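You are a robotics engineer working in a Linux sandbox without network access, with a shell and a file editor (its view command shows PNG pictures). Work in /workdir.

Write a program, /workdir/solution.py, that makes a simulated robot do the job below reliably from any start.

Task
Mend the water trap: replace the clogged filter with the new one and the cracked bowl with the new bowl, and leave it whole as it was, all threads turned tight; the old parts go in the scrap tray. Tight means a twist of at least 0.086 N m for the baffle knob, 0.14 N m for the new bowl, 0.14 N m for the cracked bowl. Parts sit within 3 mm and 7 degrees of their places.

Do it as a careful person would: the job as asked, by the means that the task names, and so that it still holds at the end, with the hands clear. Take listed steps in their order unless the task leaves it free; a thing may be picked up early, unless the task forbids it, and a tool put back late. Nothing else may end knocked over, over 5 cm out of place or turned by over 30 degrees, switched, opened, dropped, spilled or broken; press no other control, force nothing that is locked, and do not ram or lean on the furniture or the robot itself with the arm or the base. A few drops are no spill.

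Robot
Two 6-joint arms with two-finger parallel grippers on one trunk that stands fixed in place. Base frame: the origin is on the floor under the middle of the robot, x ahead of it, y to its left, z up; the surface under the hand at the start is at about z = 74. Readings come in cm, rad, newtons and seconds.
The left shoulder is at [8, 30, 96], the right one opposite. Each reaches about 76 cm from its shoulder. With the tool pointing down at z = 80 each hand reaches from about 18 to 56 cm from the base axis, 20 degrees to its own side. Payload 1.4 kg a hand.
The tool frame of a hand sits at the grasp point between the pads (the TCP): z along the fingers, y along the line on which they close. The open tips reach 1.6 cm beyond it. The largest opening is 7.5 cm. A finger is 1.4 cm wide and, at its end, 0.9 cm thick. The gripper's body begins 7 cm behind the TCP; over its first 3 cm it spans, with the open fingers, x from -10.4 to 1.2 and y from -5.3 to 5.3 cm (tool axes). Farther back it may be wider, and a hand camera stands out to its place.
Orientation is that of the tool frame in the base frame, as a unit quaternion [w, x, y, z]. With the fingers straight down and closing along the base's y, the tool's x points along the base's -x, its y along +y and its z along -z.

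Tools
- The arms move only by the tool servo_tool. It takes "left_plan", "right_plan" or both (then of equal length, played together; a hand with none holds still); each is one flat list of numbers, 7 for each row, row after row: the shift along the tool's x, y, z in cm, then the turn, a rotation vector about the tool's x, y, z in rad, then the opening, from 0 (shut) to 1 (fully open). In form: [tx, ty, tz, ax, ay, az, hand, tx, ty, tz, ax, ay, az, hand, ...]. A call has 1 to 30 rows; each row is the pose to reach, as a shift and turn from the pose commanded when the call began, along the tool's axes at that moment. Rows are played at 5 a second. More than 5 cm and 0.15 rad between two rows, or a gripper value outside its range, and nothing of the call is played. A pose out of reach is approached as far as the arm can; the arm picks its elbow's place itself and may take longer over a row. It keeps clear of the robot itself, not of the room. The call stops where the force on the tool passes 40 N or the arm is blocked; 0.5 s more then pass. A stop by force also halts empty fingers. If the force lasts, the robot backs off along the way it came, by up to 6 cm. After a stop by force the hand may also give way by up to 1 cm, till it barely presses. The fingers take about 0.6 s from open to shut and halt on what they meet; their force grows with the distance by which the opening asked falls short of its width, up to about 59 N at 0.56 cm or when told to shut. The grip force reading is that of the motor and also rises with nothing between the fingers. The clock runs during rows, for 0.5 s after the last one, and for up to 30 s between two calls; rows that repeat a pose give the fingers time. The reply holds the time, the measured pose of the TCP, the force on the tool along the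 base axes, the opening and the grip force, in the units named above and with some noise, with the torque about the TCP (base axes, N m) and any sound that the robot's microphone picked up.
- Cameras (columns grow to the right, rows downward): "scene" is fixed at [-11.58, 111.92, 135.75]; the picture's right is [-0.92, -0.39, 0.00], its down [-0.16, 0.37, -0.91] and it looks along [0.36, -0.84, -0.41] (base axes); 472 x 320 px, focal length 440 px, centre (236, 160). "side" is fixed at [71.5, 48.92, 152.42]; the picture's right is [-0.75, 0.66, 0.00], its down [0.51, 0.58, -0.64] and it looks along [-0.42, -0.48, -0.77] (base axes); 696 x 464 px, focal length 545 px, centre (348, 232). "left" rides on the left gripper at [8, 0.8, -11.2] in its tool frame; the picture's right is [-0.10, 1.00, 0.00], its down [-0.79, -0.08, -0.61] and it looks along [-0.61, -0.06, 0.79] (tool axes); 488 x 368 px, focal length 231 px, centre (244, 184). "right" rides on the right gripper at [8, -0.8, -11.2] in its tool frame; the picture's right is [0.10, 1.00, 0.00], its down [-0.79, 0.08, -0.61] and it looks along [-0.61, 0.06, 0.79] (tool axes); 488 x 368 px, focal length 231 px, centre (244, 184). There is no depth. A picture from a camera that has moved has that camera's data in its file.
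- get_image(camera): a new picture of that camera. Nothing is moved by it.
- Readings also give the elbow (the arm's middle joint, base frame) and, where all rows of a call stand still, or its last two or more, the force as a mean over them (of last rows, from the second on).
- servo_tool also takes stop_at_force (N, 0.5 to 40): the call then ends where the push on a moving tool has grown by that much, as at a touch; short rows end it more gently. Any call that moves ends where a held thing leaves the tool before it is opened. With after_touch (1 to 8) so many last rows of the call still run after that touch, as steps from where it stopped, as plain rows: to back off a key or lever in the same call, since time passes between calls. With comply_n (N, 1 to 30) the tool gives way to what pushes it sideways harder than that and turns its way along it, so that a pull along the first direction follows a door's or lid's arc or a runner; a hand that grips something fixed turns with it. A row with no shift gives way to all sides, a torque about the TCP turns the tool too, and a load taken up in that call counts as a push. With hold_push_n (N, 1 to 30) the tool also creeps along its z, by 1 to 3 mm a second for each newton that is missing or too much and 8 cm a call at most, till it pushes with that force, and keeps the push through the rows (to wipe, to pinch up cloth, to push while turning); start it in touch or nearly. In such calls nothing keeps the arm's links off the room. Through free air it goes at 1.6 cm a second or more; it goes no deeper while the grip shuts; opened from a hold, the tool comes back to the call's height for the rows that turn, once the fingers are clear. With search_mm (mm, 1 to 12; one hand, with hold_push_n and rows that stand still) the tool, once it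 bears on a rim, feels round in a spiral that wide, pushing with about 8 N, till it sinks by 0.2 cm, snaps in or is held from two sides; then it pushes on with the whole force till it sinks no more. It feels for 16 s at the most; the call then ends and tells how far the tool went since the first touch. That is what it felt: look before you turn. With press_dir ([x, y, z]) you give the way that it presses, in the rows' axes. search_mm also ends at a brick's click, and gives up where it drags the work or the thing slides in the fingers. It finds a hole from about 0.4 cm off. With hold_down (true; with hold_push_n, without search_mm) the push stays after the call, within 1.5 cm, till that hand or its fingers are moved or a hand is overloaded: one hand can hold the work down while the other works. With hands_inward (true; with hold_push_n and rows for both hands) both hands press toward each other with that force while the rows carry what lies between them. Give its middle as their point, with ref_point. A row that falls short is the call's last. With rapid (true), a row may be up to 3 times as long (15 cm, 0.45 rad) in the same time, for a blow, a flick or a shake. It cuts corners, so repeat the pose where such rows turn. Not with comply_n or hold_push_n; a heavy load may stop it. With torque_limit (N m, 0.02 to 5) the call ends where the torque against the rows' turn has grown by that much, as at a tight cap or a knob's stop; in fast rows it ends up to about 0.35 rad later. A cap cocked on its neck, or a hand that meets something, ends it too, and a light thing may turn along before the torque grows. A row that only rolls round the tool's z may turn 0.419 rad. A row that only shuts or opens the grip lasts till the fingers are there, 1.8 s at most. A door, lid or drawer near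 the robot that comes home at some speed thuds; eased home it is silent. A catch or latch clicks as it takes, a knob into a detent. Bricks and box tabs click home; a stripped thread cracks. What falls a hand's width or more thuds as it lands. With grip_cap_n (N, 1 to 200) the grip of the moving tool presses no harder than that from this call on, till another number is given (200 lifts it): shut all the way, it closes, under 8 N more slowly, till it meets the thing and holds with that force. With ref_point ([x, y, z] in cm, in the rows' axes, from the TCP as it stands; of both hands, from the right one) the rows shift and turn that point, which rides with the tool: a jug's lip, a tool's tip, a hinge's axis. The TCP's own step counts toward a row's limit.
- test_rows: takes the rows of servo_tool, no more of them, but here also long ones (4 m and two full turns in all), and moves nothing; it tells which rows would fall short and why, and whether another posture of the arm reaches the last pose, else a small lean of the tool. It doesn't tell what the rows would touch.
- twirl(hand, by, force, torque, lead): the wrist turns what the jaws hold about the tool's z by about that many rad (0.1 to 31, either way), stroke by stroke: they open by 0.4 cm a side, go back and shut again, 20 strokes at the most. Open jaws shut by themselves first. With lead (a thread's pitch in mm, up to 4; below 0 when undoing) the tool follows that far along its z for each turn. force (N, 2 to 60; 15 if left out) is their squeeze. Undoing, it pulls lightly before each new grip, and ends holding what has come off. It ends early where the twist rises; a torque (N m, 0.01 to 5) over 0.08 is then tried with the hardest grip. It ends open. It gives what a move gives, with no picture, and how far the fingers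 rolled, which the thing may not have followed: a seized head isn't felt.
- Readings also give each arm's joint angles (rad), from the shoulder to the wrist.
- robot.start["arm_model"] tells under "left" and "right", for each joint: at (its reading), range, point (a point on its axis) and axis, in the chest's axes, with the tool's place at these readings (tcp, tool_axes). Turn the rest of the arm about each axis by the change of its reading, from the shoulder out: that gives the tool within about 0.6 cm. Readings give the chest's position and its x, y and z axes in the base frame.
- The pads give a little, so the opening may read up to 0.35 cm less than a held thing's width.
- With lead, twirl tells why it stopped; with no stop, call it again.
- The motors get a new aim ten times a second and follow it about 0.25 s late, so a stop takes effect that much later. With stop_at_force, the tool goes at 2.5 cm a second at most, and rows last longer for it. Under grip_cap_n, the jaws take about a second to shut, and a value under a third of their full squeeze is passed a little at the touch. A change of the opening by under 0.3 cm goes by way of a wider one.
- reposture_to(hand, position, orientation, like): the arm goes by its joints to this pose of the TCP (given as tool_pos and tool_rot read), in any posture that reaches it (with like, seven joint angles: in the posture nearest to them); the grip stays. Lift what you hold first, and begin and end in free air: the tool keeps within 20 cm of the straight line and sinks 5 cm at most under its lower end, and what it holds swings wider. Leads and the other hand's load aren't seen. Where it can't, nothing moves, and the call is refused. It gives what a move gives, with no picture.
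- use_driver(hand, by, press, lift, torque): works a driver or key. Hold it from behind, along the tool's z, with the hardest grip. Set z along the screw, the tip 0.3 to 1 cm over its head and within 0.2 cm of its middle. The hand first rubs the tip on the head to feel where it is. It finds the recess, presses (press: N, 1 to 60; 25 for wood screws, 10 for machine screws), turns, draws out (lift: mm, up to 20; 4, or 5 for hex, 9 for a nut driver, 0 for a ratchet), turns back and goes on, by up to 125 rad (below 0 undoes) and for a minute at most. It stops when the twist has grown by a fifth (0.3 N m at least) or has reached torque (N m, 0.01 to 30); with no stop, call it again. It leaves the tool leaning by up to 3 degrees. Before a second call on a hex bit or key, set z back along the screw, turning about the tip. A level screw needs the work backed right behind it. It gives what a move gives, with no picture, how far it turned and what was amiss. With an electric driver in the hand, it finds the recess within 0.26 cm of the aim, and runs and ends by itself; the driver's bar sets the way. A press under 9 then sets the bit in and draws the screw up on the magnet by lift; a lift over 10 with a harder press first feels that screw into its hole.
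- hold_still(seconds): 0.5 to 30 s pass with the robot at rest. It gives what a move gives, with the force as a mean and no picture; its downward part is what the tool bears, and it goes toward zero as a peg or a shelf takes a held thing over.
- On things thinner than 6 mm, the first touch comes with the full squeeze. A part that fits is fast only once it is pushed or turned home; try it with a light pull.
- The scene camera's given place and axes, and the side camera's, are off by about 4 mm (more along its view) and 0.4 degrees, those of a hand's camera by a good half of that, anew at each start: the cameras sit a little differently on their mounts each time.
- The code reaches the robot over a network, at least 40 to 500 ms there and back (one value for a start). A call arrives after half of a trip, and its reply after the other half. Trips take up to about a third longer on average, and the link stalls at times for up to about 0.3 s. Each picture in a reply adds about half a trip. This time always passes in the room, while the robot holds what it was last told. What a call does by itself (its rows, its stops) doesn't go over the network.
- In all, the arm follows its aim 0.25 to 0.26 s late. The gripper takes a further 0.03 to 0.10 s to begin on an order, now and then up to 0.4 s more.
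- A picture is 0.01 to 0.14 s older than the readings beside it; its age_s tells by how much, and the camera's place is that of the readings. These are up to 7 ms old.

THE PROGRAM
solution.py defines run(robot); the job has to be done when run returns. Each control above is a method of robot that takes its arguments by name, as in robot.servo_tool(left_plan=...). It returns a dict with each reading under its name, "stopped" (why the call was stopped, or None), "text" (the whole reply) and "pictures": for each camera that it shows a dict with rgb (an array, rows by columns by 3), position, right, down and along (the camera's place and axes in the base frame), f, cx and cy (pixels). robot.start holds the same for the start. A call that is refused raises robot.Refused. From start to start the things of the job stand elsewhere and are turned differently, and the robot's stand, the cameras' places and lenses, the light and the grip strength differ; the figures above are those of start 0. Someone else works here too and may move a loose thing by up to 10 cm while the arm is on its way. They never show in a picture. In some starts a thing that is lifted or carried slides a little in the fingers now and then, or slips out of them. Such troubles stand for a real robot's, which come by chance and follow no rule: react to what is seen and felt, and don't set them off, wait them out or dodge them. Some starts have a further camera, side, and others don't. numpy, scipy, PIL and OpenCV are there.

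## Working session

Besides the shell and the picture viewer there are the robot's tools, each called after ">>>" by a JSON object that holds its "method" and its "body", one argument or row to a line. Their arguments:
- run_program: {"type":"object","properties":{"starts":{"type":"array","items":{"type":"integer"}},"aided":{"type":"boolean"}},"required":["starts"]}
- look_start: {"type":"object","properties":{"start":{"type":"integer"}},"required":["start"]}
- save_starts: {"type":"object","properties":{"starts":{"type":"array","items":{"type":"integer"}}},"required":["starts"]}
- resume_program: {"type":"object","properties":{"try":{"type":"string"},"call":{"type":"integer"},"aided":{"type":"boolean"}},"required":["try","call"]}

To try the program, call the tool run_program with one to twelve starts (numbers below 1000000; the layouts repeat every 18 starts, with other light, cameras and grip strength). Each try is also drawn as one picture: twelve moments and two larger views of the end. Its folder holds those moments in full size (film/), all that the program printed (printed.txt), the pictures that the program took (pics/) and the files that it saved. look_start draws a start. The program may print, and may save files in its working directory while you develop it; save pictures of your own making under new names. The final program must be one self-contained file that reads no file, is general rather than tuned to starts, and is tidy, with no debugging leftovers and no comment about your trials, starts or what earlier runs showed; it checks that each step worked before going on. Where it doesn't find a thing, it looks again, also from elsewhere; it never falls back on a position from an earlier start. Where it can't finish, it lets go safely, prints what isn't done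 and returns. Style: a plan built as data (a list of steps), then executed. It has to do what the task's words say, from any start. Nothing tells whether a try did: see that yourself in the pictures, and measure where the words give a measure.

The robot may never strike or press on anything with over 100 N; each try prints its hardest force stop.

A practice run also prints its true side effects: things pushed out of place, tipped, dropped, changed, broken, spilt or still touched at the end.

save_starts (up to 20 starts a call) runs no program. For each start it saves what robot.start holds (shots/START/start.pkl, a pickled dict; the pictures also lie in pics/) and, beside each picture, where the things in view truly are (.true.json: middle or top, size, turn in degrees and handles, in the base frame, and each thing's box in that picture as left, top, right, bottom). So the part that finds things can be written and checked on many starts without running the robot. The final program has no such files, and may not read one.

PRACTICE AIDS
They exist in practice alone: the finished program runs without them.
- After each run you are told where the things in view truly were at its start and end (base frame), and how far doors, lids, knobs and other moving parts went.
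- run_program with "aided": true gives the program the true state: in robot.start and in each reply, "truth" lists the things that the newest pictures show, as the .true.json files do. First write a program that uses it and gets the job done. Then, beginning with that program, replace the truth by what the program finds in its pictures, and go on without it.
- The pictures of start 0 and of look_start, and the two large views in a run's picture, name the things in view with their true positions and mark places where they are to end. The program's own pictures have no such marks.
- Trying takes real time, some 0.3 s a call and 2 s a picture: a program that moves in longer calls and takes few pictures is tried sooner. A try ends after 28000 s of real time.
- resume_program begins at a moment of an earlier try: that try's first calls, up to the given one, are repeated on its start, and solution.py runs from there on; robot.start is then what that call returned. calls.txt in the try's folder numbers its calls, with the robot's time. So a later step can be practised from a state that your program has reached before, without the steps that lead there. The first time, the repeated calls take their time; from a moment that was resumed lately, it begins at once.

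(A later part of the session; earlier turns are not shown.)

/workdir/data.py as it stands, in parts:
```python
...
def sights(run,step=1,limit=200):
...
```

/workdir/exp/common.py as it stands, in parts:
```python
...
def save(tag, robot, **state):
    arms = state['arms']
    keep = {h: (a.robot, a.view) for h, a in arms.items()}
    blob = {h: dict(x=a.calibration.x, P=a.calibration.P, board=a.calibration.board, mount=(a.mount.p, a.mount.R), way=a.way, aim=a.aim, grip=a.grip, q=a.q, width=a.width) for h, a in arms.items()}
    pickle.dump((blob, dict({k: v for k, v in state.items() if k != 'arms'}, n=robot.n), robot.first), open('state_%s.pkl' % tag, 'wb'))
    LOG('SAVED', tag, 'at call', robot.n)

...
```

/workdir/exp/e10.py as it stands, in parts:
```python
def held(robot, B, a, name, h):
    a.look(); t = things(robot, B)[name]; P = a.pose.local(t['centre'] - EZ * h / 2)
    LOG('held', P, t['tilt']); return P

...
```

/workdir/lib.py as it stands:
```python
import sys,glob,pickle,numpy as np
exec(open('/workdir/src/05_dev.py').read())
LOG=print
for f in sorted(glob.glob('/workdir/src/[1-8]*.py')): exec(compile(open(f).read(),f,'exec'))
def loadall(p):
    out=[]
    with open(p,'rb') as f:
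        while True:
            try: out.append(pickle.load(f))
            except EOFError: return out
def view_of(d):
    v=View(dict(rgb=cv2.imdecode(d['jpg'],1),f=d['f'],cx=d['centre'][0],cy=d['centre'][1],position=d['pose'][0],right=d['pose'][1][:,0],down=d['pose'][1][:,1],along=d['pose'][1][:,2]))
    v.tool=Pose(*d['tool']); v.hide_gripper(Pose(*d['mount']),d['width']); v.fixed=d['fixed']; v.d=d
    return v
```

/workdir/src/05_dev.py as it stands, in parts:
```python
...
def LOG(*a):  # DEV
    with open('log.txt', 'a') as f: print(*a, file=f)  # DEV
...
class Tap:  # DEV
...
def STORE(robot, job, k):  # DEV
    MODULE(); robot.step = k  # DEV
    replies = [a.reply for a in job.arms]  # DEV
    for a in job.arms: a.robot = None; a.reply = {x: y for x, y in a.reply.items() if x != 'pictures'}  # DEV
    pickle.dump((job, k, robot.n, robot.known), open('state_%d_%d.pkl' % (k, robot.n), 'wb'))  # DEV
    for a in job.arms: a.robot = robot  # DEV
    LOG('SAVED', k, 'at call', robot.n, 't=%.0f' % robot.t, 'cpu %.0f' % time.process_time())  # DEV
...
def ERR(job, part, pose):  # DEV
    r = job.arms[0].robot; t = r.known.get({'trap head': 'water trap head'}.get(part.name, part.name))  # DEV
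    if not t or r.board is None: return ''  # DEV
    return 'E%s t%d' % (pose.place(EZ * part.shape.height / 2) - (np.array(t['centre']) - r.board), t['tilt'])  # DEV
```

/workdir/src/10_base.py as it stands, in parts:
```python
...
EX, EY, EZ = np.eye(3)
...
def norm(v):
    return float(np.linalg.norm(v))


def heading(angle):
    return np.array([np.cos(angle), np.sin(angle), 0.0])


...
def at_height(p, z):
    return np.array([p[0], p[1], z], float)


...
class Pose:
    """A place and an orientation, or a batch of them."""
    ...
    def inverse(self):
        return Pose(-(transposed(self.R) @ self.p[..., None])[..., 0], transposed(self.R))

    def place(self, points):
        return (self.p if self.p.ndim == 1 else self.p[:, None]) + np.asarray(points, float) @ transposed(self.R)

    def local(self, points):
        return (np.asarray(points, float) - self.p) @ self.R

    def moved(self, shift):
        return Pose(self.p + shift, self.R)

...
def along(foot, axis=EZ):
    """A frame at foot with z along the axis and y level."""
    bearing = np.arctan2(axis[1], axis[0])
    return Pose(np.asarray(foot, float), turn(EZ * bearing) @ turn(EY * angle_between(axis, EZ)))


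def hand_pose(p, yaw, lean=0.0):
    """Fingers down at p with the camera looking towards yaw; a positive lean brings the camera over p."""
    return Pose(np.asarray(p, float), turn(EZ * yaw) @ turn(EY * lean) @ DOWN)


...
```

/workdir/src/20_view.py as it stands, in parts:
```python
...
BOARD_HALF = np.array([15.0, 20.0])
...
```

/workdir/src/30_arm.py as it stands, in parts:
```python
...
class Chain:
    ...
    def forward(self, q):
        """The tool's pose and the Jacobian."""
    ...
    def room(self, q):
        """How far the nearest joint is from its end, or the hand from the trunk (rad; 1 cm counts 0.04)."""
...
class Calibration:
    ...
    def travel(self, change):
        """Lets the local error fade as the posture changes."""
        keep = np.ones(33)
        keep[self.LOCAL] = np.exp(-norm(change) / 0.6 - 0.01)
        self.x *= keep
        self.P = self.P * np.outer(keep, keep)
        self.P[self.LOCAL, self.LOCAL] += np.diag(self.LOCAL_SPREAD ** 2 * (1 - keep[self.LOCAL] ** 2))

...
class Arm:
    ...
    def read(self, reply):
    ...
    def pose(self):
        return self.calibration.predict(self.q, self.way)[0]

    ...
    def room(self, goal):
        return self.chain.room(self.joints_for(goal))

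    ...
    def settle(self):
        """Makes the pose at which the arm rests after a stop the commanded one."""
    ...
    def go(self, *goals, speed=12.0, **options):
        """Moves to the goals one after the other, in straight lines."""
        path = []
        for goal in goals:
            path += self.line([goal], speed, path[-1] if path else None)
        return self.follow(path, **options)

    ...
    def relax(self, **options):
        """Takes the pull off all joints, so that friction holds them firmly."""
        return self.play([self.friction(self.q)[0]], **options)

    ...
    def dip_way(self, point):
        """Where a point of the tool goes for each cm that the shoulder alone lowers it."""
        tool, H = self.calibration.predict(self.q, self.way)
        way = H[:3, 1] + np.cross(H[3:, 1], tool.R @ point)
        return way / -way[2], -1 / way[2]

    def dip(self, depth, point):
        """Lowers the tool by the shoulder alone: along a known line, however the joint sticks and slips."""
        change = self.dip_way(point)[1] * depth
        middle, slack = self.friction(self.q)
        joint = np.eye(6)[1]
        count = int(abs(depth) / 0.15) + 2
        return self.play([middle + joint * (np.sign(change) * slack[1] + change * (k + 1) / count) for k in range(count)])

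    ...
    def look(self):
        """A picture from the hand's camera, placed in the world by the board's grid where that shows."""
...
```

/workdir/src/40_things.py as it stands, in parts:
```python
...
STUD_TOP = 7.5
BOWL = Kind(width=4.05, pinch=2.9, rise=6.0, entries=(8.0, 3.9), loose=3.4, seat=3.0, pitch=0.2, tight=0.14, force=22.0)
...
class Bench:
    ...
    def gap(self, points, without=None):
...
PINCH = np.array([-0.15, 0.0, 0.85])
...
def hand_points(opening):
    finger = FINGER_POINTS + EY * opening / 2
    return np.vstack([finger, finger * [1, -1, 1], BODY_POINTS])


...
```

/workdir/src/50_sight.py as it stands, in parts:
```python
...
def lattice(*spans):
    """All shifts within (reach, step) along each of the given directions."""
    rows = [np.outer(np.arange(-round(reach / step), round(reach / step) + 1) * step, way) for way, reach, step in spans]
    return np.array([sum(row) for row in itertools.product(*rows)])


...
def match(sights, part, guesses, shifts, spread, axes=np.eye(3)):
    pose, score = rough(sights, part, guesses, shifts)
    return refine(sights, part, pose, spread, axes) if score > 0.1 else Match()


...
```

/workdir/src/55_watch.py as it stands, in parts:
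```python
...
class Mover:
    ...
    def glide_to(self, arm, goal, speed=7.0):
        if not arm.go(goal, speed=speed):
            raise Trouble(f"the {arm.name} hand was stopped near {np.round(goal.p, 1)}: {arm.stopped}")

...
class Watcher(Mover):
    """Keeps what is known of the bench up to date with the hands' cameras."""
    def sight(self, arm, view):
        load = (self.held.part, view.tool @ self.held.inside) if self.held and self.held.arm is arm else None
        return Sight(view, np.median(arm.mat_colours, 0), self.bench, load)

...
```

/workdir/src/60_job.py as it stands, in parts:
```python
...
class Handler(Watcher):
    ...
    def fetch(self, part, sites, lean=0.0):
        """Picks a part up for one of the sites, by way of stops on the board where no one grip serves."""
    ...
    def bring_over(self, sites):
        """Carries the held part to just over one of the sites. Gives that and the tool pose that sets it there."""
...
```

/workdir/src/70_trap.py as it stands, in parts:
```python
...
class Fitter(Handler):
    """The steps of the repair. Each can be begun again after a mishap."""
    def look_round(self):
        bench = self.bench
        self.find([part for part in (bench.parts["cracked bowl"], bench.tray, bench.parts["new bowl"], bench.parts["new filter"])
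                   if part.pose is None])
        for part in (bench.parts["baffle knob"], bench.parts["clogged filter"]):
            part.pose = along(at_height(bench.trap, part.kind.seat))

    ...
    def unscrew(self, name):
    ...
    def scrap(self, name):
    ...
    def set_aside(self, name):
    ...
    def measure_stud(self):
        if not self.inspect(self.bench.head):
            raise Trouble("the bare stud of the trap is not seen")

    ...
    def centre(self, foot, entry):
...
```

View /workdir/view/a.png

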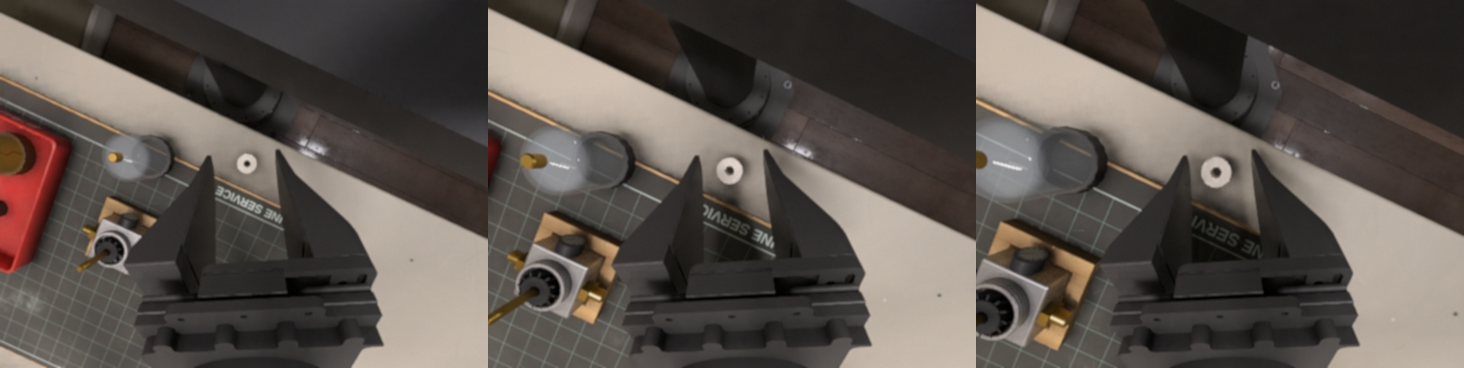

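```bash
cd /workdir && ls runs/027_start16/film; cat runs/027_start16/printed.txt | head; python3 - <<'E'
from data import *
V=loadall('runs/027_start16/views.pkl')
d=[d for d in V if d['n']==245][0]
for t in d['truth']:
    if 'centre' in t: print(t['name'],np.array(t['centre'])-d['true_board'],t.get('size'))
tool=Pose(*d['tool'])
P=tool.place(hand_points(4.05)); k=np.argsort(P[:,2])[:8]; print(P[k]); print(hand_points(4.05)[k])
E
```

```text
00_0s.png
01_44s.png
02_101s.png
03_133s.png
04_203s.png
05_292s.png
06_419s.png
07_583s.png
08_803s.png
09_941s.png
10_1103s.png
11_1260s.png
Trouble while trying to put the new filter on the stud: the new filter could not be picked up
Trouble while trying to put the new filter on the stud: the new filter could not be picked up
Trouble while trying to put the new filter on the stud: the new filter could not be picked up
Trouble while trying to put the new filter on the stud: the new filter could not be picked up
Trouble while trying to put the new filter on the stud: the new filter could not be picked up
Trouble while trying to put the new filter on the stud: the new filter could not be picked up
Not done: put the new filter on the stud; put the baffle knob on the stud; screw the baffle knob tight; put the new bowl on the trap; screw the new bowl tight; take the hands clear
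swirl vane [-5.   1.5  3.6] [2.6, 2.6, 1.2]
new filter [-17.6   9.7   0.2] [1.9, 1.9, 2.4]
new bowl [-14.1   0.6   3.6] [4.4, 4.3, 7.2]
cracked bowl [ -8.3 -12.9   4. ] [4.4, 4.3, 7.2]
water trap head [-5.5  1.5  3.7] [7.6, 5.3, 7.5]
repair board [0. 0. 0.] [40.0, 30.0, 2.1]
scrap tray [ -4.5 -13.    1.2] [11.0, 15.0, 2.5]
[[-16.04   7.88   0.42]
 [-16.65   7.64   0.43]
 [-16.21   8.18   0.43]
 [-16.8    7.9    0.43]
 [-16.95   8.16   0.44]
 [-16.39   8.49   0.44]
 [-18.98  11.67   0.52]
 [-18.41  11.99   0.52]]
[[-1.25 -2.72  1.25]
 [-0.7  -2.62  1.6 ]
 [-1.25 -2.38  1.25]
 [-0.7  -2.32  1.6 ]
 [-0.7  -2.02  1.6 ]
 [-1.25 -2.02  1.25]
 [-0.7   2.02  1.6 ]
 [-1.25  2.02  1.25]]
```

```bash
cd /workdir && python3 - <<'E'
from data import *
V=loadall('runs/027_start16/views.pkl')
for d in V:
    if 200<d['n']<245:
        for t in d['truth']:
            if t['name']=='baffle knob' and 'centre' in t: print(d['n'],np.array(t['centre'])-d['true_board'])
from PIL import Image
ims=[Image.open('runs/027_start16/film/'+f) for f in ('08_803s.png','09_941s.png','10_1103s.png')]
print(ims[0].size)
W=Image.new('RGB',(sum(i.size[0] for i in ims),ims[0].size[1]))
x=0
for i in ims: W.paste(i,(x,0)); x+=i.size[0]
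W.save('view/a.png')
E
```

```text
201 [-5.1  1.4  7.9]
203 [-5.2  1.5  8.5]
205 [-5.2  1.5 11.8]
207 [-0.4 11.1  4.4]
209 [-0.1 11.1  4.9]
214 [-0.2 11.2  0.7]
216 [-0.2 11.2  0.7]
218 [-0.2 11.2  0.7]
221 [-0.2 11.2  0.7]
223 [-0.2 11.2  0.7]
225 [-0.2 11.2  0.7]
227 [-0.2 11.2  0.7]
232 [-0.2 11.2  0.7]
234 [-0.2 11.2  0.7]
(640, 400)
```

View /workdir/view/a.png

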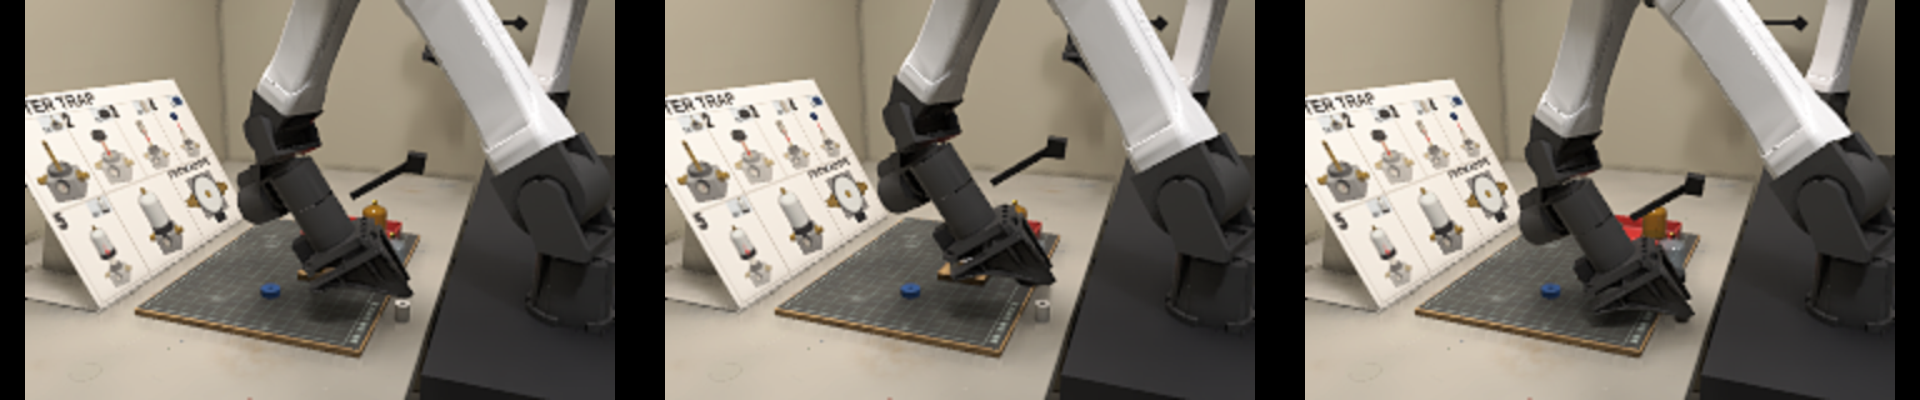

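```bash
cd /workdir && grep -l search_mm runs/*/solution.py | head; grep -l hold_push runs/*/solution.py | head; ls runs | tr '\n' ' '; ls exp; nproc; free -g | head -2
```

```text
003_start0 004_start14 004_start9 005_start15 005_start2 006_start14 007_start14 008_start14 009_start14 010_start14 011_start14 012_start14 012_start9 013_start9 014_start9 015_start14 016_start14 017_start14 018_start14 019_start14 020_start12 020_start8 021_start14 022_start8 023_start1 023_start16 023_start3 023_start4 024_start1 025_start1 025_start13 025_start7 026_start0 026_start10 026_start11 026_start2 026_start22 026_start24 026_start32 026_start33 026_start35 026_start5 026_start6 026_start9 027_start13 027_start16 027_start4 027_start6 common.py
e1.py
e10.py
e11.py
e12.py
e13.py
e14.py
e2.py
e20.py
e3.py
e4.py
e5.py
e6.py
e7.py
e8.py
e9.py
stub.py
2
               total        used        free      shared  buff/cache   available
Mem:               3           0           3           0           0           3
```

```bash
cd /workdir && cat build.py; cat exp/e20.py | head -40; cat > exp/e21.py <<'E'

def touches(job):
    arm=job.arms[1]; b=job.bench
    for lean in (0.4,0.55,0.7,0.85,1.05,-0.6,-0.8,-1.0):
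        best=None
        pts=hand_points(4.0)
        for x,y,yaw in itertools.product((-8,-3,2,7),(9,13),np.arange(-2.4,2.0,0.3)):
            t=hand_pose([x,y,0],yaw,lean); low=t.place(pts)[:,2].min(); t=t.moved(EZ*-low)
            P=t.place(pts); lowp=P[P[:,2]<2.0]
            if np.any(np.abs(lowp[:,:2])>BOARD_HALF-0.5): continue
            m=min(b.gap(P).min()/10,arm.room(t),arm.room(t.moved(EZ*4)),0.15)
            if best is None or m>best[0]: best=(m,t)
        if best is None or best[0]<0.03: LOG('T lean',lean,'no pose',best and best[0]); continue
        t=best[1]
        job.travel(arm,t.moved(EZ*4),4.0); arm.look()
        arm.go(t.moved(EZ*1.6),speed=5); arm.look()
        for k in range(8):
            z=arm.pose.p[2]; arm.dip(0.7,np.zeros(3)); 
            if z-arm.pose.p[2]<0.25: break
        arm.relax(rest=0); v=arm.look()
        P=arm.pose.place(pts); k=P[:,2].argmin()
        LOG('T lean %.2f'%lean,'true lean %.3f'%np.arcsin(arm.pose.R[2,0]),'ytilt %.3f'%arm.pose.R[2,1],'tcp z %.2f'%arm.pose.p[2],'model low %.2f'%P[k,2],pts[k],'fixed',v.fixed)
        arm.go(t.moved(EZ*5),speed=5)

def truth_of(job,name):
    r=job.arms[0].robot; t=r.known[name]; return np.array(t['centre'])-r.board,t['tilt']

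def run(robot):
    robot = Tap(robot)
    job=Fitter(robot); job.look_round()
    try: touches(job)
    except Trouble as e: LOG('TROUBLE',e)
    job.unscrew('cracked bowl'); job.scrap('cracked bowl'); job.unscrew('baffle knob'); job.set_aside('baffle knob'); job.scrap('clogged filter'); job.measure_stud()
    STORE(robot,job,7)
    part=job.bench.parts['new filter']
    Watcher.sits_still=lambda self,sight: True
    job.fetch(part,job.trap_sites,0.3)
    arm=job.held.arm; foot=job.held.inside.p
    R=job.bring_over(job.trap_sites)[1].R
    def to_start(entry,above):
        start = Pose(entry - above * arm.dip_way(foot)[0] - R @ foot, R)
        job.glide_to(arm,start.moved(EZ*0.8)); job.glide_to(arm,start,speed=5.0); arm.relax(rest=0)
    entry=at_height(job.bench.trap,STUD_TOP)
    to_start(entry,0.45); arm.look(); arm.look()
    LOG('P stud',job.bench.trap,truth_of(job,'swirl vane'),'in hand',ERR(job,part,arm.pose@job.held.inside))
    for off in [np.zeros(3)]+[0.1*heading(a) for a in np.arange(6)*np.pi/3]+[0.19*heading(a) for a in np.arange(10)*np.pi/5]:
        job.centre(foot,entry+off)
        at=arm.pose.place(foot); aim=at+arm.dip_way(foot)[0]*(at[2]-STUD_TOP)
        arm.dip(at[2]-STUD_TOP+0.55,foot)
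        end=arm.pose.place(foot)
        LOG('P off',off[:2],'aim',(aim-entry)[:2],'from %.2f'%(at[2]-STUD_TOP),'end',end-entry,'IN' if end[2]<STUD_TOP-0.15 else '')
        arm.dip(end[2]-STUD_TOP-0.45,foot); arm.relax(rest=0)
    arm.look()
    LOG('P stud',truth_of(job,'swirl vane'),truth_of(job,'water trap head'),'in hand',ERR(job,part,arm.pose@job.held.inside))
    for off,mm,push in ((0.25*EX,6,5),(0.25*EY,6,5),(-0.25*EX,10,5),(-0.25*EY,10,5),(0.35*heading(0.8),12,3),(0.2*heading(2.4),4,3)):
        to_start(entry+off,0.45); arm.look(); job.centre(foot,entry+off)
        at=arm.pose.place(foot); arm.dip(at[2]-STUD_TOP+0.1,foot)
        a=arm.pose.place(foot)
        arm.read(robot.servo_tool(**{arm.name+'_plan':[0,0,0,0,0,0,arm.grip]*3},hold_push_n=push,search_mm=mm,press_dir=[float(v) for v in -arm.chain.forward(arm.aim)[0].R[2]]))
        b=arm.pose.place(foot)
        arm.settle(); arm.look()
        LOG('S off',off[:2],mm,push,'start',a-entry,'end',b-entry,'settled',arm.pose.place(foot)-entry,'t',robot.t,'vane',truth_of(job,'swirl vane'),'in hand',ERR(job,part,arm.pose@job.held.inside))
        job.glide_to(arm,arm.pose.moved(EZ*(STUD_TOP+1.3-arm.pose.place(foot)[2])),speed=4.0)
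E
python3 build.py exp/e21.py && python3 -c "import solution"
```

```text
import sys,glob,re
final='final' in sys.argv
extra=[a for a in sys.argv[1:] if a.endswith('.py')]
files=sorted(glob.glob('/workdir/src/[1-8]*.py'))+(extra or ['/workdir/src/90_run.py'])
text=''.join(open(f).read() for f in files)
if final:
    text='\n'.join(l for l in text.split('\n') if not l.endswith('# DEV'))
    text=re.sub(r'\n{4,}','\n\n\n',text).rstrip()+'\n'
else:
    text=open('/workdir/src/05_dev.py').read()+text
    for a in sys.argv[1:]:
        if a.endswith('.pkl'): text=text.replace('RESUME = None','RESUME = %r'%('/workdir/'+a))
compile(text,'solution.py','exec')
open('/workdir/solution.py','w').write(text)

def run(robot):
    robot = Tap(robot)
    job = Fitter(robot)
    job.find_all = lambda views: None
    job.look_round()
```

>>> {"method": "run_program", "body": {
  "starts": [6,13],
  "aided": true
}}

```text
start 6: the program crashed; ended at 691 s after 230 calls; force stops 0; side effects: trap nut on the floor; trap head is still touched; picture: runs/028_start6/film.png
truly, at the start (base frame, cm): new filter middle [38.6, 3.2, 76.2], turned -84.0 degrees; new bowl middle [36.9, 26.2, 76.1], turned 1.0 degrees; cracked bowl middle [45.5, 1.5, 81.6], turned -90.0 degrees; scrap tray top [46.0, -13.0, 75.4], turned -90.0 degrees; scrap tray middle [46.0, -13.0, 76.2], turned -90.0 degrees; water trap head middle [45.0, 1.5, 78.7], turned -90.0 degrees; repair board middle [50.5, 0.0, 75.0], turned -90.0 degrees
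truly, at the end (base frame, cm): swirl vane middle [45.5, 1.6, 78.7], turned -91.0 degrees; new filter middle [38.6, 3.2, 76.2], turned -84.0 degrees; new bowl middle [36.9, 26.2, 76.1], turned 1.0 degrees; clogged filter middle [45.5, 1.7, 80.4], turned -95.0 degrees; cracked bowl middle [41.7, -12.9, 79.0], turned 172.0 degrees; scrap tray top [46.0, -13.0, 75.4], turned -90.0 degrees; water trap head middle [45.0, 1.6, 78.8], turned -90.0 degrees; repair board middle [50.5, 0.0, 75.0], turned -90.0 degrees; scrap tray middle [46.0, -13.0, 76.2], turned -90.0 degrees; trap leaflet middle [81.0, 0.0, 87.3], turned -88.0 degrees
Traceback (most recent call last):
  File "solution.py", line 2095, in run
    job.unscrew('cracked bowl'); job.scrap('cracked bowl'); job.unscrew('baffle knob'); job.set_aside('baffle knob'); job.scrap('clogged filter'); job.measure_stud()
                                                            ~~~~~~~~~~~^^^^^^^^^^^^^^^
  File "solution.py", line 1948, in unscrew
    twist.undo(max(kind.loose - height, 0.0) / kind.pitch + 0.9, force)
    ~~~~~~~~~~^^^^^^^^^^^^^^^^^^^^^^^^^^^^^^^^^^^^^^^^^^^^^^^^^^^^^^^^^
  File "solution.py", line 1865, in undo
    turns -= max(self.stroke(self.low, self.high, max(TWIST_GRIP, force - 15.0))[0], 0.1)
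                 ~~~~~~~~~~~^^^^^^^^^^^^^^^^^^^^^^^^^^^^^^^^^^^^^^^^^^^^^^^^^^^^
  File "solution.py", line 1854, in stroke
    raise Trouble("the fingers missed what they were to turn")
<run_path>.Trouble: the fingers missed what they were to turn

start 13: the program ran to its end; ended at 1358 s after 568 calls; force stops 0; side effects: trap filter is still touched; picture: runs/028_start13/film.png
truly, at the start (base frame, cm): new filter middle [28.2, 8.3, 76.2], turned 106.0 degrees; new bowl middle [26.9, 29.5, 77.6], turned -112.0 degrees; cracked bowl middle [35.5, 6.5, 81.6], turned -90.0 degrees; scrap tray top [36.0, -8.0, 75.4], turned -90.0 degrees; water trap head middle [35.0, 6.5, 78.7], turned -90.0 degrees; scrap tray middle [36.0, -8.0, 76.2], turned -90.0 degrees; repair board middle [40.5, 5.0, 75.0], turned -90.0 degrees; trap leaflet middle [70.1, 4.6, 87.3], turned -87.0 degrees
truly, at the end (base frame, cm): swirl vane middle [35.5, 6.4, 78.6], turned -90.0 degrees; new filter middle [35.3, 6.3, 85.0], turned 120.0 degrees; baffle knob middle [40.3, 16.2, 75.7], turned 51.0 degrees; new bowl middle [26.9, 29.5, 77.6], turned -112.0 degrees; clogged filter middle [38.4, -8.3, 76.6], turned 1.0 degrees; cracked bowl middle [31.9, -7.4, 79.0], turned -143.0 degrees; scrap tray top [36.0, -8.1, 75.4], turned -90.0 degrees; water trap head middle [35.0, 6.4, 78.7], turned -90.0 degrees; repair board middle [40.5, 4.9, 75.0], turned -90.0 degrees; scrap tray middle [36.0, -8.1, 76.2], turned -90.0 degrees; trap leaflet middle [70.1, 4.6, 87.3], turned -87.0 degrees
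```

```bash
cd /workdir && grep '^T ' runs/028_start6/log.txt runs/028_start13/log.txt | cut -c1-200; grep -v '^fix\|^spot\|^travel' runs/028_start6/log.txt | tail -22 | cut -c1-250; grep '^P\|^S \|^   \[' runs/028_start13/log.txt | sed 's/array(//g' | cut -c1-330
```

```text
runs/028_start6/log.txt:T lean 0.40 true lean 0.402 ytilt 0.039 tcp z 1.86 model low 0.02 [-0.7 -2.6  1.6] fixed True
runs/028_start6/log.txt:T lean 0.55 no pose -0.035292005939052816
runs/028_start6/log.txt:T lean 0.7 no pose -0.029512705009753403
runs/028_start6/log.txt:T lean 0.85 no pose -0.0028882978255167836
runs/028_start6/log.txt:T lean 1.05 no pose -0.05572978170707166
runs/028_start6/log.txt:T lean -0.60 true lean -0.607 ytilt -0.036 tcp z 1.79 model low 0.07 [0.55 2.6  1.6 ] fixed True
runs/028_start6/log.txt:T lean -0.80 true lean -0.772 ytilt 0.018 tcp z 1.66 model low 0.08 [ 0.55 -2.6   1.6 ] fixed True
runs/028_start6/log.txt:T lean -1.00 true lean -0.938 ytilt 0.029 tcp z 1.63 model low -0.96 [10.  -2.6 -9.4] fixed False
runs/028_start13/log.txt:T lean 0.40 true lean 0.414 ytilt 0.053 tcp z 1.91 model low 0.03 [-0.7 -2.6  1.6] fixed True
runs/028_start13/log.txt:T lean 0.55 true lean 0.595 ytilt 0.011 tcp z 2.20 model low 0.32 [-9.2 -2.4 -4. ] fixed True
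runs/028_start13/log.txt:T lean 0.70 true lean 0.744 ytilt 0.029 tcp z 3.09 model low -0.29 [-10.2  -5.   -5. ] fixed True
runs/028_start13/log.txt:T lean 0.85 no pose -0.0028882978255167836
runs/028_start13/log.txt:T lean 1.05 no pose -0.05572978170707166
runs/028_start13/log.txt:T lean -0.60 true lean -0.598 ytilt -0.057 tcp z 1.89 model low 0.11 [0.55 2.6  1.6 ] fixed False
runs/028_start13/log.txt:T lean -0.80 true lean -0.757 ytilt 0.016 tcp z 1.66 model low 0.08 [ 0.55 -2.6   1.6 ] fixed True
runs/028_start13/log.txt:T lean -1.00 true lean -0.920 ytilt 0.038 tcp z 1.63 model low -0.74 [10.  -2.6 -9.4] fixed False
   head 284 still 85.6 risen 237.3
   in hand cracked bowl same q 0.43 free q 0.51 [ 0.03  0.02  0.06 -0.    0.01  0.  ] err E[0.04 0.   0.03] t1 w 4.08
   in hand cracked bowl same q 0.44 free q 0.66 [-0.11  0.04  0.24 -0.   -0.04  0.  ] err E[ 0.07 -0.11  0.12] t0 w 4.07
SLID cracked bowl [ 0.22 -0.02 -0.15 -0.01 -0.04 -0.  ] E[ 0.15 -0.1  -0.03] t0
   confirm scrap tray q 0.71 shown 0.90 (array([ 0.02,  0.26, -0.  ]), 'E[-0.03  0.06 -0.  ] t0')
   in hand cracked bowl same q 0.68 free q 0.68 [ 0.01 -0.01 -0.   -0.   -0.    0.  ] err E[ 0.11 -0.09 -0.03] t2 w 4.07
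   confirm scrap tray q 0.68 shown 0.89 (array([-0.03,  0.02, -0.  ]), 'E[-0.03  0.07 -0.  ] t0')
   confirm cracked bowl q 0.68 shown 0.91 (array([-0.41,  0.07,  0.07]), 'E[-0.04 -0.02  0.04] t0')
   gauge baffle knob q 0.86 shown 2.00 (array([ 0.01, -0.01,  6.61]), array([0.  , 0.01]), 'E[-0.02 -0.05  0.  ] t0')
strokes left (-0.1, np.float64(-2.6162290533145205), np.float64(1.4337709466854651))
   stroke w 2.48 rolled 0.80 [-0.09  0.12  0.1 ] lag 13 [-0.04, 0.05, -0.08]
   stroke w 2.42 rolled 4.05 [ 0.05  0.08 -0.06] lag 11 [0.0, -0.1, -0.09]
   stroke w 2.45 rolled 4.06 [0.04 0.15 0.04] lag 11 [0.02, -0.09, -0.07]
   stroke w 2.49 rolled 4.05 [ 0.07  0.05 -0.08] lag 16 [0.01, -0.08, -0.05]
   stroke w 2.44 rolled 4.05 [ 0.06  0.13 -0.12] lag 15 [0.0, -0.1, -0.08]
   stroke w 2.47 rolled 4.05 [ 0.08  0.22 -0.1 ] lag 16 [0.03, -0.11, -0.04]
   stroke w 2.48 rolled 4.05 [ 0.07  0.04 -0.02] lag 15 [0.03, -0.07, -0.05]
   stroke w 2.50 rolled 4.05 [ 0.1   0.01 -0.07] lag 15 [-0.06, -0.12, -0.04]
   stroke w 2.48 rolled 4.05 [ 0.03  0.15 -0.07] lag 13 [0.02, -0.11, -0.04]
   stroke w 2.43 rolled 4.05 [ 0.03  0.18 -0.1 ] lag 13 [0.03, -0.07, -0.08]
   stroke w 2.49 rolled 4.05 [-0.28  0.09  0.21] lag 13 [0.05, -0.03, -0.05]
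   [226 servo_tool t=678] None ['heard: thud']
P stud [-4.96  1.52  0.  ] ([-5. ,  1.6,  3.6]), 0) in hand E[0.04 0.   0.03] t0
P off [0. 0.] aim [0.01 0.  ] from 0.47 end [-0.16  0.07 -0.56] IN
P off [0.1 0. ] aim [0.07 0.01] from 0.19 end [-0.07  0.08 -0.53] IN
P off [0.05 0.09] aim [0.06 0.13] from 0.16 end [-0.05  0.1  -0.33] IN
P off [-0.05  0.09] aim [-0.02  0.07] from 0.15 end [-0.09  0.09 -0.36] IN
P off [-0.1  0. ] aim [-0.12 -0.  ] from 0.16 end [-0.11 -0.01 -0.08] 
P off [-0.05 -0.09] aim [-0.06 -0.05] from 0.37 end [-0.24  0.04 -0.62] IN
P off [ 0.05 -0.09] aim [ 0.04 -0.07] from 0.20 end [-0.16  0.02 -0.55] IN
P off [0.19 0.  ] aim [0.18 0.01] from 0.18 end [ 0.2  -0.02 -0.01] 
P off [0.15 0.11] aim [0.12 0.14] from 0.06 end [0.14 0.13 0.03] 
P off [0.06 0.18] aim [0.07 0.19] from 0.26 end [0.09 0.19 0.02] 
P off [-0.06  0.18] aim [-0.05  0.22] from 0.21 end [-0.09  0.18  0.01] 
P off [-0.15  0.11] aim [-0.14  0.13] from 0.26 end [-0.13  0.13  0.01] 
P off [-0.19  0.  ] aim [-0.06 -0.05] from 0.29 end [-0.11 -0.01 -0.28] IN
P off [-0.15 -0.11] aim [-0.13 -0.09] from 0.23 end [-0.2  -0.06 -0.4 ] IN
P off [-0.06 -0.18] aim [-0.06 -0.13] from 0.37 end [-0.17 -0.08 -0.38] IN
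P off [ 0.06 -0.18] aim [ 0.08 -0.15] from 0.21 end [ 0.16 -0.23  0.11] 
P off [ 0.15 -0.11] aim [ 0.18 -0.15] from 0.14 end [ 0.23 -0.18  0.11] 
P stud ([-5.1,  1.5,  3.6]), 0) ([-5.5,  1.5,  3.7]), 0) in hand E[-0.01  0.03  0.09] t2
   [502 servo_tool t=1199] None ['the left tool went since the first touch: [-0.02, 0.21, -0.01]']
S off [0.25 0.  ] 6 5 start [0.31 0.01 0.12] end [0.24 0.12 0.09] settled [0.36 0.   0.13] t 1201.0 vane ([-5.1,  1.5,  3.6]), 0) in hand E[-0.01  0.01  0.13] t4
   [516 servo_tool t=1226] stopped in row 3 (left hand): it sank and bears again, or is held from two sides; the commanded pose is now the measured one ['the left tool went since the first touch: [-0.11, -0.15, -3.29]']
S off [0.   0.25] 6 5 start [0.02 0.26 0.14] end [-0.12 -0.19 -3.11] settled [-0.06 -0.07 -3.16] t 1228.3 vane ([-5.1,  1.5,  3.6]), 1) in hand E[-0.    0.02  0.14] t3
   [528 servo_tool t=1258] None ['the left tool went since the first touch: [-0.08, -0.32, -0.08]']
S off [-0.25 -0.  ] 10 5 start [-0.24 -0.01  0.12] end [-0.44 -0.57 -0.01] settled [-0.3  -0.57  0.06] t 1260.3 vane ([-5. ,  1.4,  3.6]), 0) in hand E[ 0.04 -0.06  0.06] t2
   [540 servo_tool t=1292] None ['the left tool went since the first touch: [0.05, -0.21, -0.02]']
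S off [-0.   -0.25] 10 5 start [ 0.05 -0.25  0.  ] end [-0.09 -0.74 -3.14] settled [-0.06 -0.53 -3.15] t 1294.5 vane ([-5. ,  1.2,  3.8]), 5) in hand E[ 0.05 -0.01  0.05] t5
   [553 servo_tool t=1325] None ['the left tool went since the first touch: [0.19, -0.86, 0.15]']
S off [0.24 0.25] 12 3 start [0.33 0.24 0.09] end [ 0.44 -0.8   0.24] settled [ 0.55 -0.71  0.23] t 1327.3 vane ([-5. ,  1.1,  3.8]), 6) in hand E[-0.03 -0.05  0.03] t3
   [564 servo_tool t=1354] None ['the left tool went since the first touch: [-0.18, -0.25, -0.08]']
S off [-0.15  0.14] 4 3 start [-0.16  0.08  0.06] end [-0.38 -0.32 -0.09] settled [-0.26 -0.31 -0.03] t 1356.2 vane ([-5. ,  1.5,  3.6]), 0) in hand E[-0.03 -0.14 -0.03] t3
```

```bash
cd /workdir && for r in 027_start13 025_start1 025_start7 025_start13; do f=runs/$r/log.txt; [ -f $f ] || f=runs/$r/printed.txt; echo $r; grep -a 'stroke w\|=====\|torque' $f | sed 's/.*rolled \([0-9.]*\).*/\1/; s/=====/\n=/; s/.*stopped.*/STOP/' | tr '\n' ' ' | sed 's/  = /\n/g' | cut -c1-200; echo; done
cat > t26.py <<'E'
from data import *
def across(sight,part,pose):
    ray=along(np.zeros(3),pose.place(EZ*part.shape.height/2)-sight.view.pose.p).R
    return match([sight],part,[pose],lattice((ray[:,0],0.24,0.08),(ray[:,1],0.24,0.08)),np.array([0.3,0.3,0.003,0.002,0.002,0.002]),ray)
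for run in sys.argv[1:]:
    ref=None; out=''
    for s in sights(run,limit=330):
        v=s.view; d=v.d
        held=None
        for n,p in s.bench.parts.items():
            t=[t for t in d['truth'] if t['name']==n and 'centre' in t]
            if t:
                c=np.array(t[0]['centre'])-d['true_board']
                if abs(v.width-p.kind.width)<0.3 and norm(v.tool.local(c)-PINCH)<2.2 and (held is None or n!='clogged filter' and n!='baffle knob'): held=(n,p,c,t[0]['tilt'])
        if not held:
            if out: print(out)
            ref=None; out=''; continue
        n,p,c,tilt=held
        for q in s.bench.parts.values():
            if q is not p and q.kind is not BOWL and p.kind is BOWL: q.pose=None
        if ref is None:
            m=across(s,p,along(c-EZ*p.shape.height/2))
            if m.pose is None: continue
            ref=v.tool.inverse()@m.pose; c0=v.tool.local(c)
            out='%s %s n%d lean %.1f q%.2f:'%(run[4:],n,d['n'],np.arcsin(v.tool.R[2,0]),m.quality); continue
        m=across(s,p,v.tool@ref)
        mv=norm(v.tool.local(c)-c0)
        out+=' %s/%d'%('%d'%(100*norm(m.pose.p-(v.tool@ref).p)) if m.pose else '-',100*m.quality)+('(T%.1f,%d)'%(mv,tilt) if mv>0.3 or tilt>5 else '')
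    if out: print(out)
E
python3 t26.py 027_start13 027_start4 027_start6 027_start16 | cut -c1-330
```

```text
027_start13
 = 0 find the trap, the tray and the new parts
1 unscrew the cracked bowl 0.80 4.14 4.15 4.15 4.15
2 put the cracked bowl in the scrap tray
3 unscrew the baffle knob 0.79 4.15 4.15 4.15 4.15 4.15 4.14 4.14 4.15 4.15 4.15
4 set the baffle knob aside
5 put the clogged filter in the scrap tray
6 measure the bare stud
7 put the new filter on the stud
8 put the baffle knob on the stud
9 screw the baffle knob tight          STOP  STOP 
10 put the new bowl on the trap
11 screw the new bowl tight    STOP  STOP 
12 take the hands clear 

025_start1
 = 0 ('look_round',)
1 ('unscrew', 'cracked bowl') 4.14 4.15 4.15 4.14
2 ('scrap', 'cracked bowl')
3 ('mount', 'new bowl')
4 ('screw_on', 'new bowl')    STOP  STOP  

025_start7
 = 0 ('look_round',)
1 ('unscrew', 'cracked bowl') 4.14 4.14 4.15 4.15
2 ('scrap', 'cracked bowl')
3 ('mount', 'new bowl')
4 ('screw_on', 'new bowl')    STOP  STOP  

025_start13
 = 0 ('look_round',)
1 ('unscrew', 'cracked bowl') 4.15 4.15 4.14 4.15
2 ('scrap', 'cracked bowl')
3 ('mount', 'new bowl') 

start13 cracked bowl n84 lean -0.0 q0.57: 1/57 3/49 4/69 4/64 1/39 4/72 2/44 5/66 5/53 1/50 5/50
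start13 cracked bowl n125 lean 0.0 q0.71:
start13 baffle knob n229 lean -0.0 q0.63: 0/66 2/54 2/65
start13 clogged filter n249 lean -0.0 q0.64: 3/74 1/70
start13 new filter n283 lean 0.3 q0.57: 2/60 3/49 3/48 2/46 2/48
start13 baffle knob n318 lean 0.6 q0.88: 0/92 1/65 0/71 1/72 1/69
start13 new bowl n436 lean -0.0 q0.70: 0/65 2/66 1/69 2/66 2/70 0/72 0/72 1/74
start4 cracked bowl n84 lean -0.0 q0.45: 0/42 3/38 1/38
start4 baffle knob n193 lean -0.0 q0.44: 0/40 22/53(T0.5,1) 22/45(T0.4,10) 22/42(T0.4,2)
start4 clogged filter n215 lean -0.0 q0.25: 5/33 4/49 3/53 3/55 3/55 5/45 1/40 4/57 3/54 0/34 4/53
start4 clogged filter n256 lean -0.0 q0.59:
start4 new filter n275 lean 0.5 q0.96: 1/98 1/95 2/92 2/91 2/90
start4 baffle knob n305 lean -0.0 q0.27: 1/34 3/44 4/40 3/40 4/44 3/44 3/40 3/38 3/42 3/41 3/44 3/38 3/40 3/37 3/39 3/43 3/40 3/42 3/42 3/42 2/38 3/36 2/39 3/39 2/41 17/42 42/33(T0.7,0) 44/33(T0.7,1) 44/30(T0.7,1) 43/44(T0.7,4) 44/40(T0.7,3) 44/31(T0.7,4) 44/31(T0.7,2) 41/38(T0.7,3) 43/33(T0.6,3) 44/30(T0.7,2) 43/25(T0.7,2)
start4 baffle knob n467 lean 0.0 q0.50: 1/32 0/53 2/54 1/35 1/53 5/34 2/41 1/35 0/42 2/31 2/38
start4 baffle knob n501 lean 0.0 q0.38: 0/45 3/45 1/42 2/34 1/47 0/45 4/41 1/29
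start4 baffle knob n553 lean 0.0 q0.50: 1/37 0/54 3/56 1/39 1/47 5/32 3/40 2/33 1/43 3/31 2/37
start4 baffle knob n593 lean 0.0 q0.36: 1/42 5/45 1/39 6/36 3/40 2/46 5/37 0/27
start4 baffle knob n639 lean 0.0 q0.49: 2/33 0/52 2/56 1/33 0/52 6/31 3/37 3/34 2/39 3/29 2/35
start4 baffle knob n682 lean 0.0 q0.43: 4/46 0/39 6/35 1/39 1/48 5/38 1/25
start4 baffle knob n725 lean 0.0 q0.50: 2/33 0/52 1/54 1/35 0/45 6/30 2/39 2/32 2/38 3/30 1/34
start4 baffle knob n766 lean 0.0 q0.35: 0/35 0/45 3/48 2/36 2/32 1/38 1/46 4/37 0/30
start4 baffle knob n815 lean 0.0 q0.50: 2/34 0/48 1/55 1/35 0/47 5/29 2/37 2/33 2/39 1/31 2/34
start6 cracked bowl n86 lean -0.5 q0.69: 0/71 0/72 2/68
start6 baffle knob n204 lean -0.0 q0.82: 0/79 0/71 0/59
start6 clogged filter n226 lean 0.0 q0.71: 7/80 7/83
start6 new filter n250 lean 0.5 q0.65: 0/65 0/60 0/56 0/51 0/55 1/57 0/53 0/50 0/54 0/58(T0.1,9) 0/63 0/60 0/56 0/51 1/53 1/54 1/59 0/55 0/51 0/55 0/59 1/56 0/55 0/55 0/56 0/53 0/56 0/48 0/53 0/60 0/50
start6 new filter n369 lean 0.5 q0.64: 0/69 0/58 0/61 0/55 1/56 1/50 1/46 0/51(T0.1,14) 0/58(T0.1,9) 0/57(T0.1,9) 0/59
start6 new filter n415 lean 0.5 q0.78: 0/82 0/72 0/74 0/68 0/74 1/75 1/68 0/69
start6 baffle knob n465 lean 0.5 q0.80: 0/83 2/59 0/73 4/61 2/59 0/74 1/65 0/63 1/72 1/71 3/57 1/67 1/67 3/58 1/58 1/66 0/67 1/75 1/61 1/70 0/67(T0.0,9) 5/68 1/55(T0.1,6) 1/70 2/61
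start16 cracked bowl n84 lean 0.0 q0.58: 0/56 5/51 3/74
start16 baffle knob n201 lean 0.0 q0.62: 0/61 2/54 3/57 4/54
start16 clogged filter n223 lean 0.0 q0.70: 5/81 6/56
```

```bash
cd /workdir && for r in 027_start13 025_start1 025_start7 ; do f=runs/$r/log.txt; [ -f $f ] || f=runs/$r/printed.txt; echo $r; grep -a 'stroke w\|=====' $f | sed 's/.*rolled \([-0-9.]*\).*/\1/; s/=====/\n=/' | tr '\n' ' ' | sed 's/  = /\n/g' | grep screw | cut -c1-200; done; for r in 027_start13 027_start4 027_start16 027_start6 028_start13; do echo $r; grep -a 'stroke w' runs/$r/log.txt | sed -n '4,5p;15,17p' | cut -c1-70; done
```

```text
027_start13
1 unscrew the cracked bowl 0.80 4.14 4.15 4.15 4.15
3 unscrew the baffle knob 0.79 4.15 4.15 4.15 4.15 4.15 4.14 4.14 4.15 4.15 4.15
9 screw the baffle knob tight -4.14 -4.14 -4.14 -4.14 -4.14 -4.14 -4.14 -4.14 -4.14 -0.51 -0.28
11 screw the new bowl tight -4.14 -4.15 -4.13 -0.04 -0.13
025_start1
1 ('unscrew', 'cracked bowl') 4.14 4.15 4.15 4.14
4 ('screw_on', 'new bowl') -4.15 -4.15 -4.13 -0.04 -0.11 
025_start7
1 ('unscrew', 'cracked bowl') 4.14 4.14 4.15 4.15
4 ('screw_on', 'new bowl') -4.14 -4.14 -4.12 -0.06 -0.09 
027_start13
   stroke w 4.06 rolled 4.15 [0.03 0.07 0.05] lag 15 [0.08, -0.01, -0.
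   stroke w 4.02 rolled 4.15 [0.01 0.17 0.04] lag 15 [0.04, 0.06, -0.0
   stroke w 2.51 rolled 4.15 [-0.06 -0.02  0.01] lag 14 [0.05, 0.03, -
   stroke w 2.49 rolled 4.15 [0.06 0.08 0.04] lag 19 [0.02, -0.03, -0.
   stroke w 2.46 rolled -4.14 [ 0.18  0.04 -0.08] lag -19 [0.0, 0.04, 
027_start4
   stroke w 4.07 rolled 4.14 [ 0.02  0.09 -0.04] lag 20 [-0.01, -0.02,
   stroke w 4.02 rolled 4.15 [-0.01  0.14 -0.07] lag 18 [0.03, 0.0, -0
   stroke w 2.50 rolled 4.15 [ 0.08  0.16 -0.07] lag 17 [0.0, 0.04, -0
   stroke w 2.48 rolled 4.15 [ 0.1   0.16 -0.06] lag 17 [-0.02, -0.02,
027_start16
   stroke w 4.07 rolled 4.15 [ 0.06  0.16 -0.  ] lag 20 [0.01, -0.04, 
   stroke w 4.00 rolled 4.15 [-0.    0.08  0.02] lag 22 [0.06, -0.03, 
   stroke w 2.53 rolled 4.15 [ 0.04 -0.02 -0.07] lag 18 [-0.01, -0.05,
   stroke w 2.50 rolled 4.15 [ 0.    0.12 -0.02] lag 17 [0.03, 0.04, -
   stroke w 2.50 rolled 4.15 [ 0.01  0.13 -0.07] lag 20 [0.07, -0.03, 
027_start6
   stroke w 4.01 rolled 4.06 [-0.07  0.08 -0.08] lag 4 [0.03, -0.01, -
   stroke w 4.01 rolled 4.06 [-0.15  0.04 -0.01] lag 8 [-0.01, -0.01, 
   stroke w 2.45 rolled 4.05 [ 0.15  0.1  -0.  ] lag 12 [0.04, -0.07, 
   stroke w 2.47 rolled 4.05 [-0.09  0.19 -0.01] lag 12 [-0.03, -0.04,
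   stroke w 2.49 rolled 4.05 [-0.11  0.08  0.11] lag 14 [0.03, -0.05, 
028_start13
   stroke w 4.04 rolled 4.15 [ 0.03  0.09 -0.07] lag 17 [0.03, -0.03, 
   stroke w 4.04 rolled 4.16 [-0.    0.13  0.03] lag 13 [0.04, 0.05, -
   stroke w 2.51 rolled 4.15 [0.03 0.14 0.01] lag 17 [0.07, 0.02, -0.0
   stroke w 2.47 rolled 4.15 [0.02 0.14 0.04] lag 19 [0.03, 0.0, -0.05
   stroke w 2.45 rolled 4.16 [-0.03  0.12  0.05] lag 12 [0.03, 0.0, -0
```

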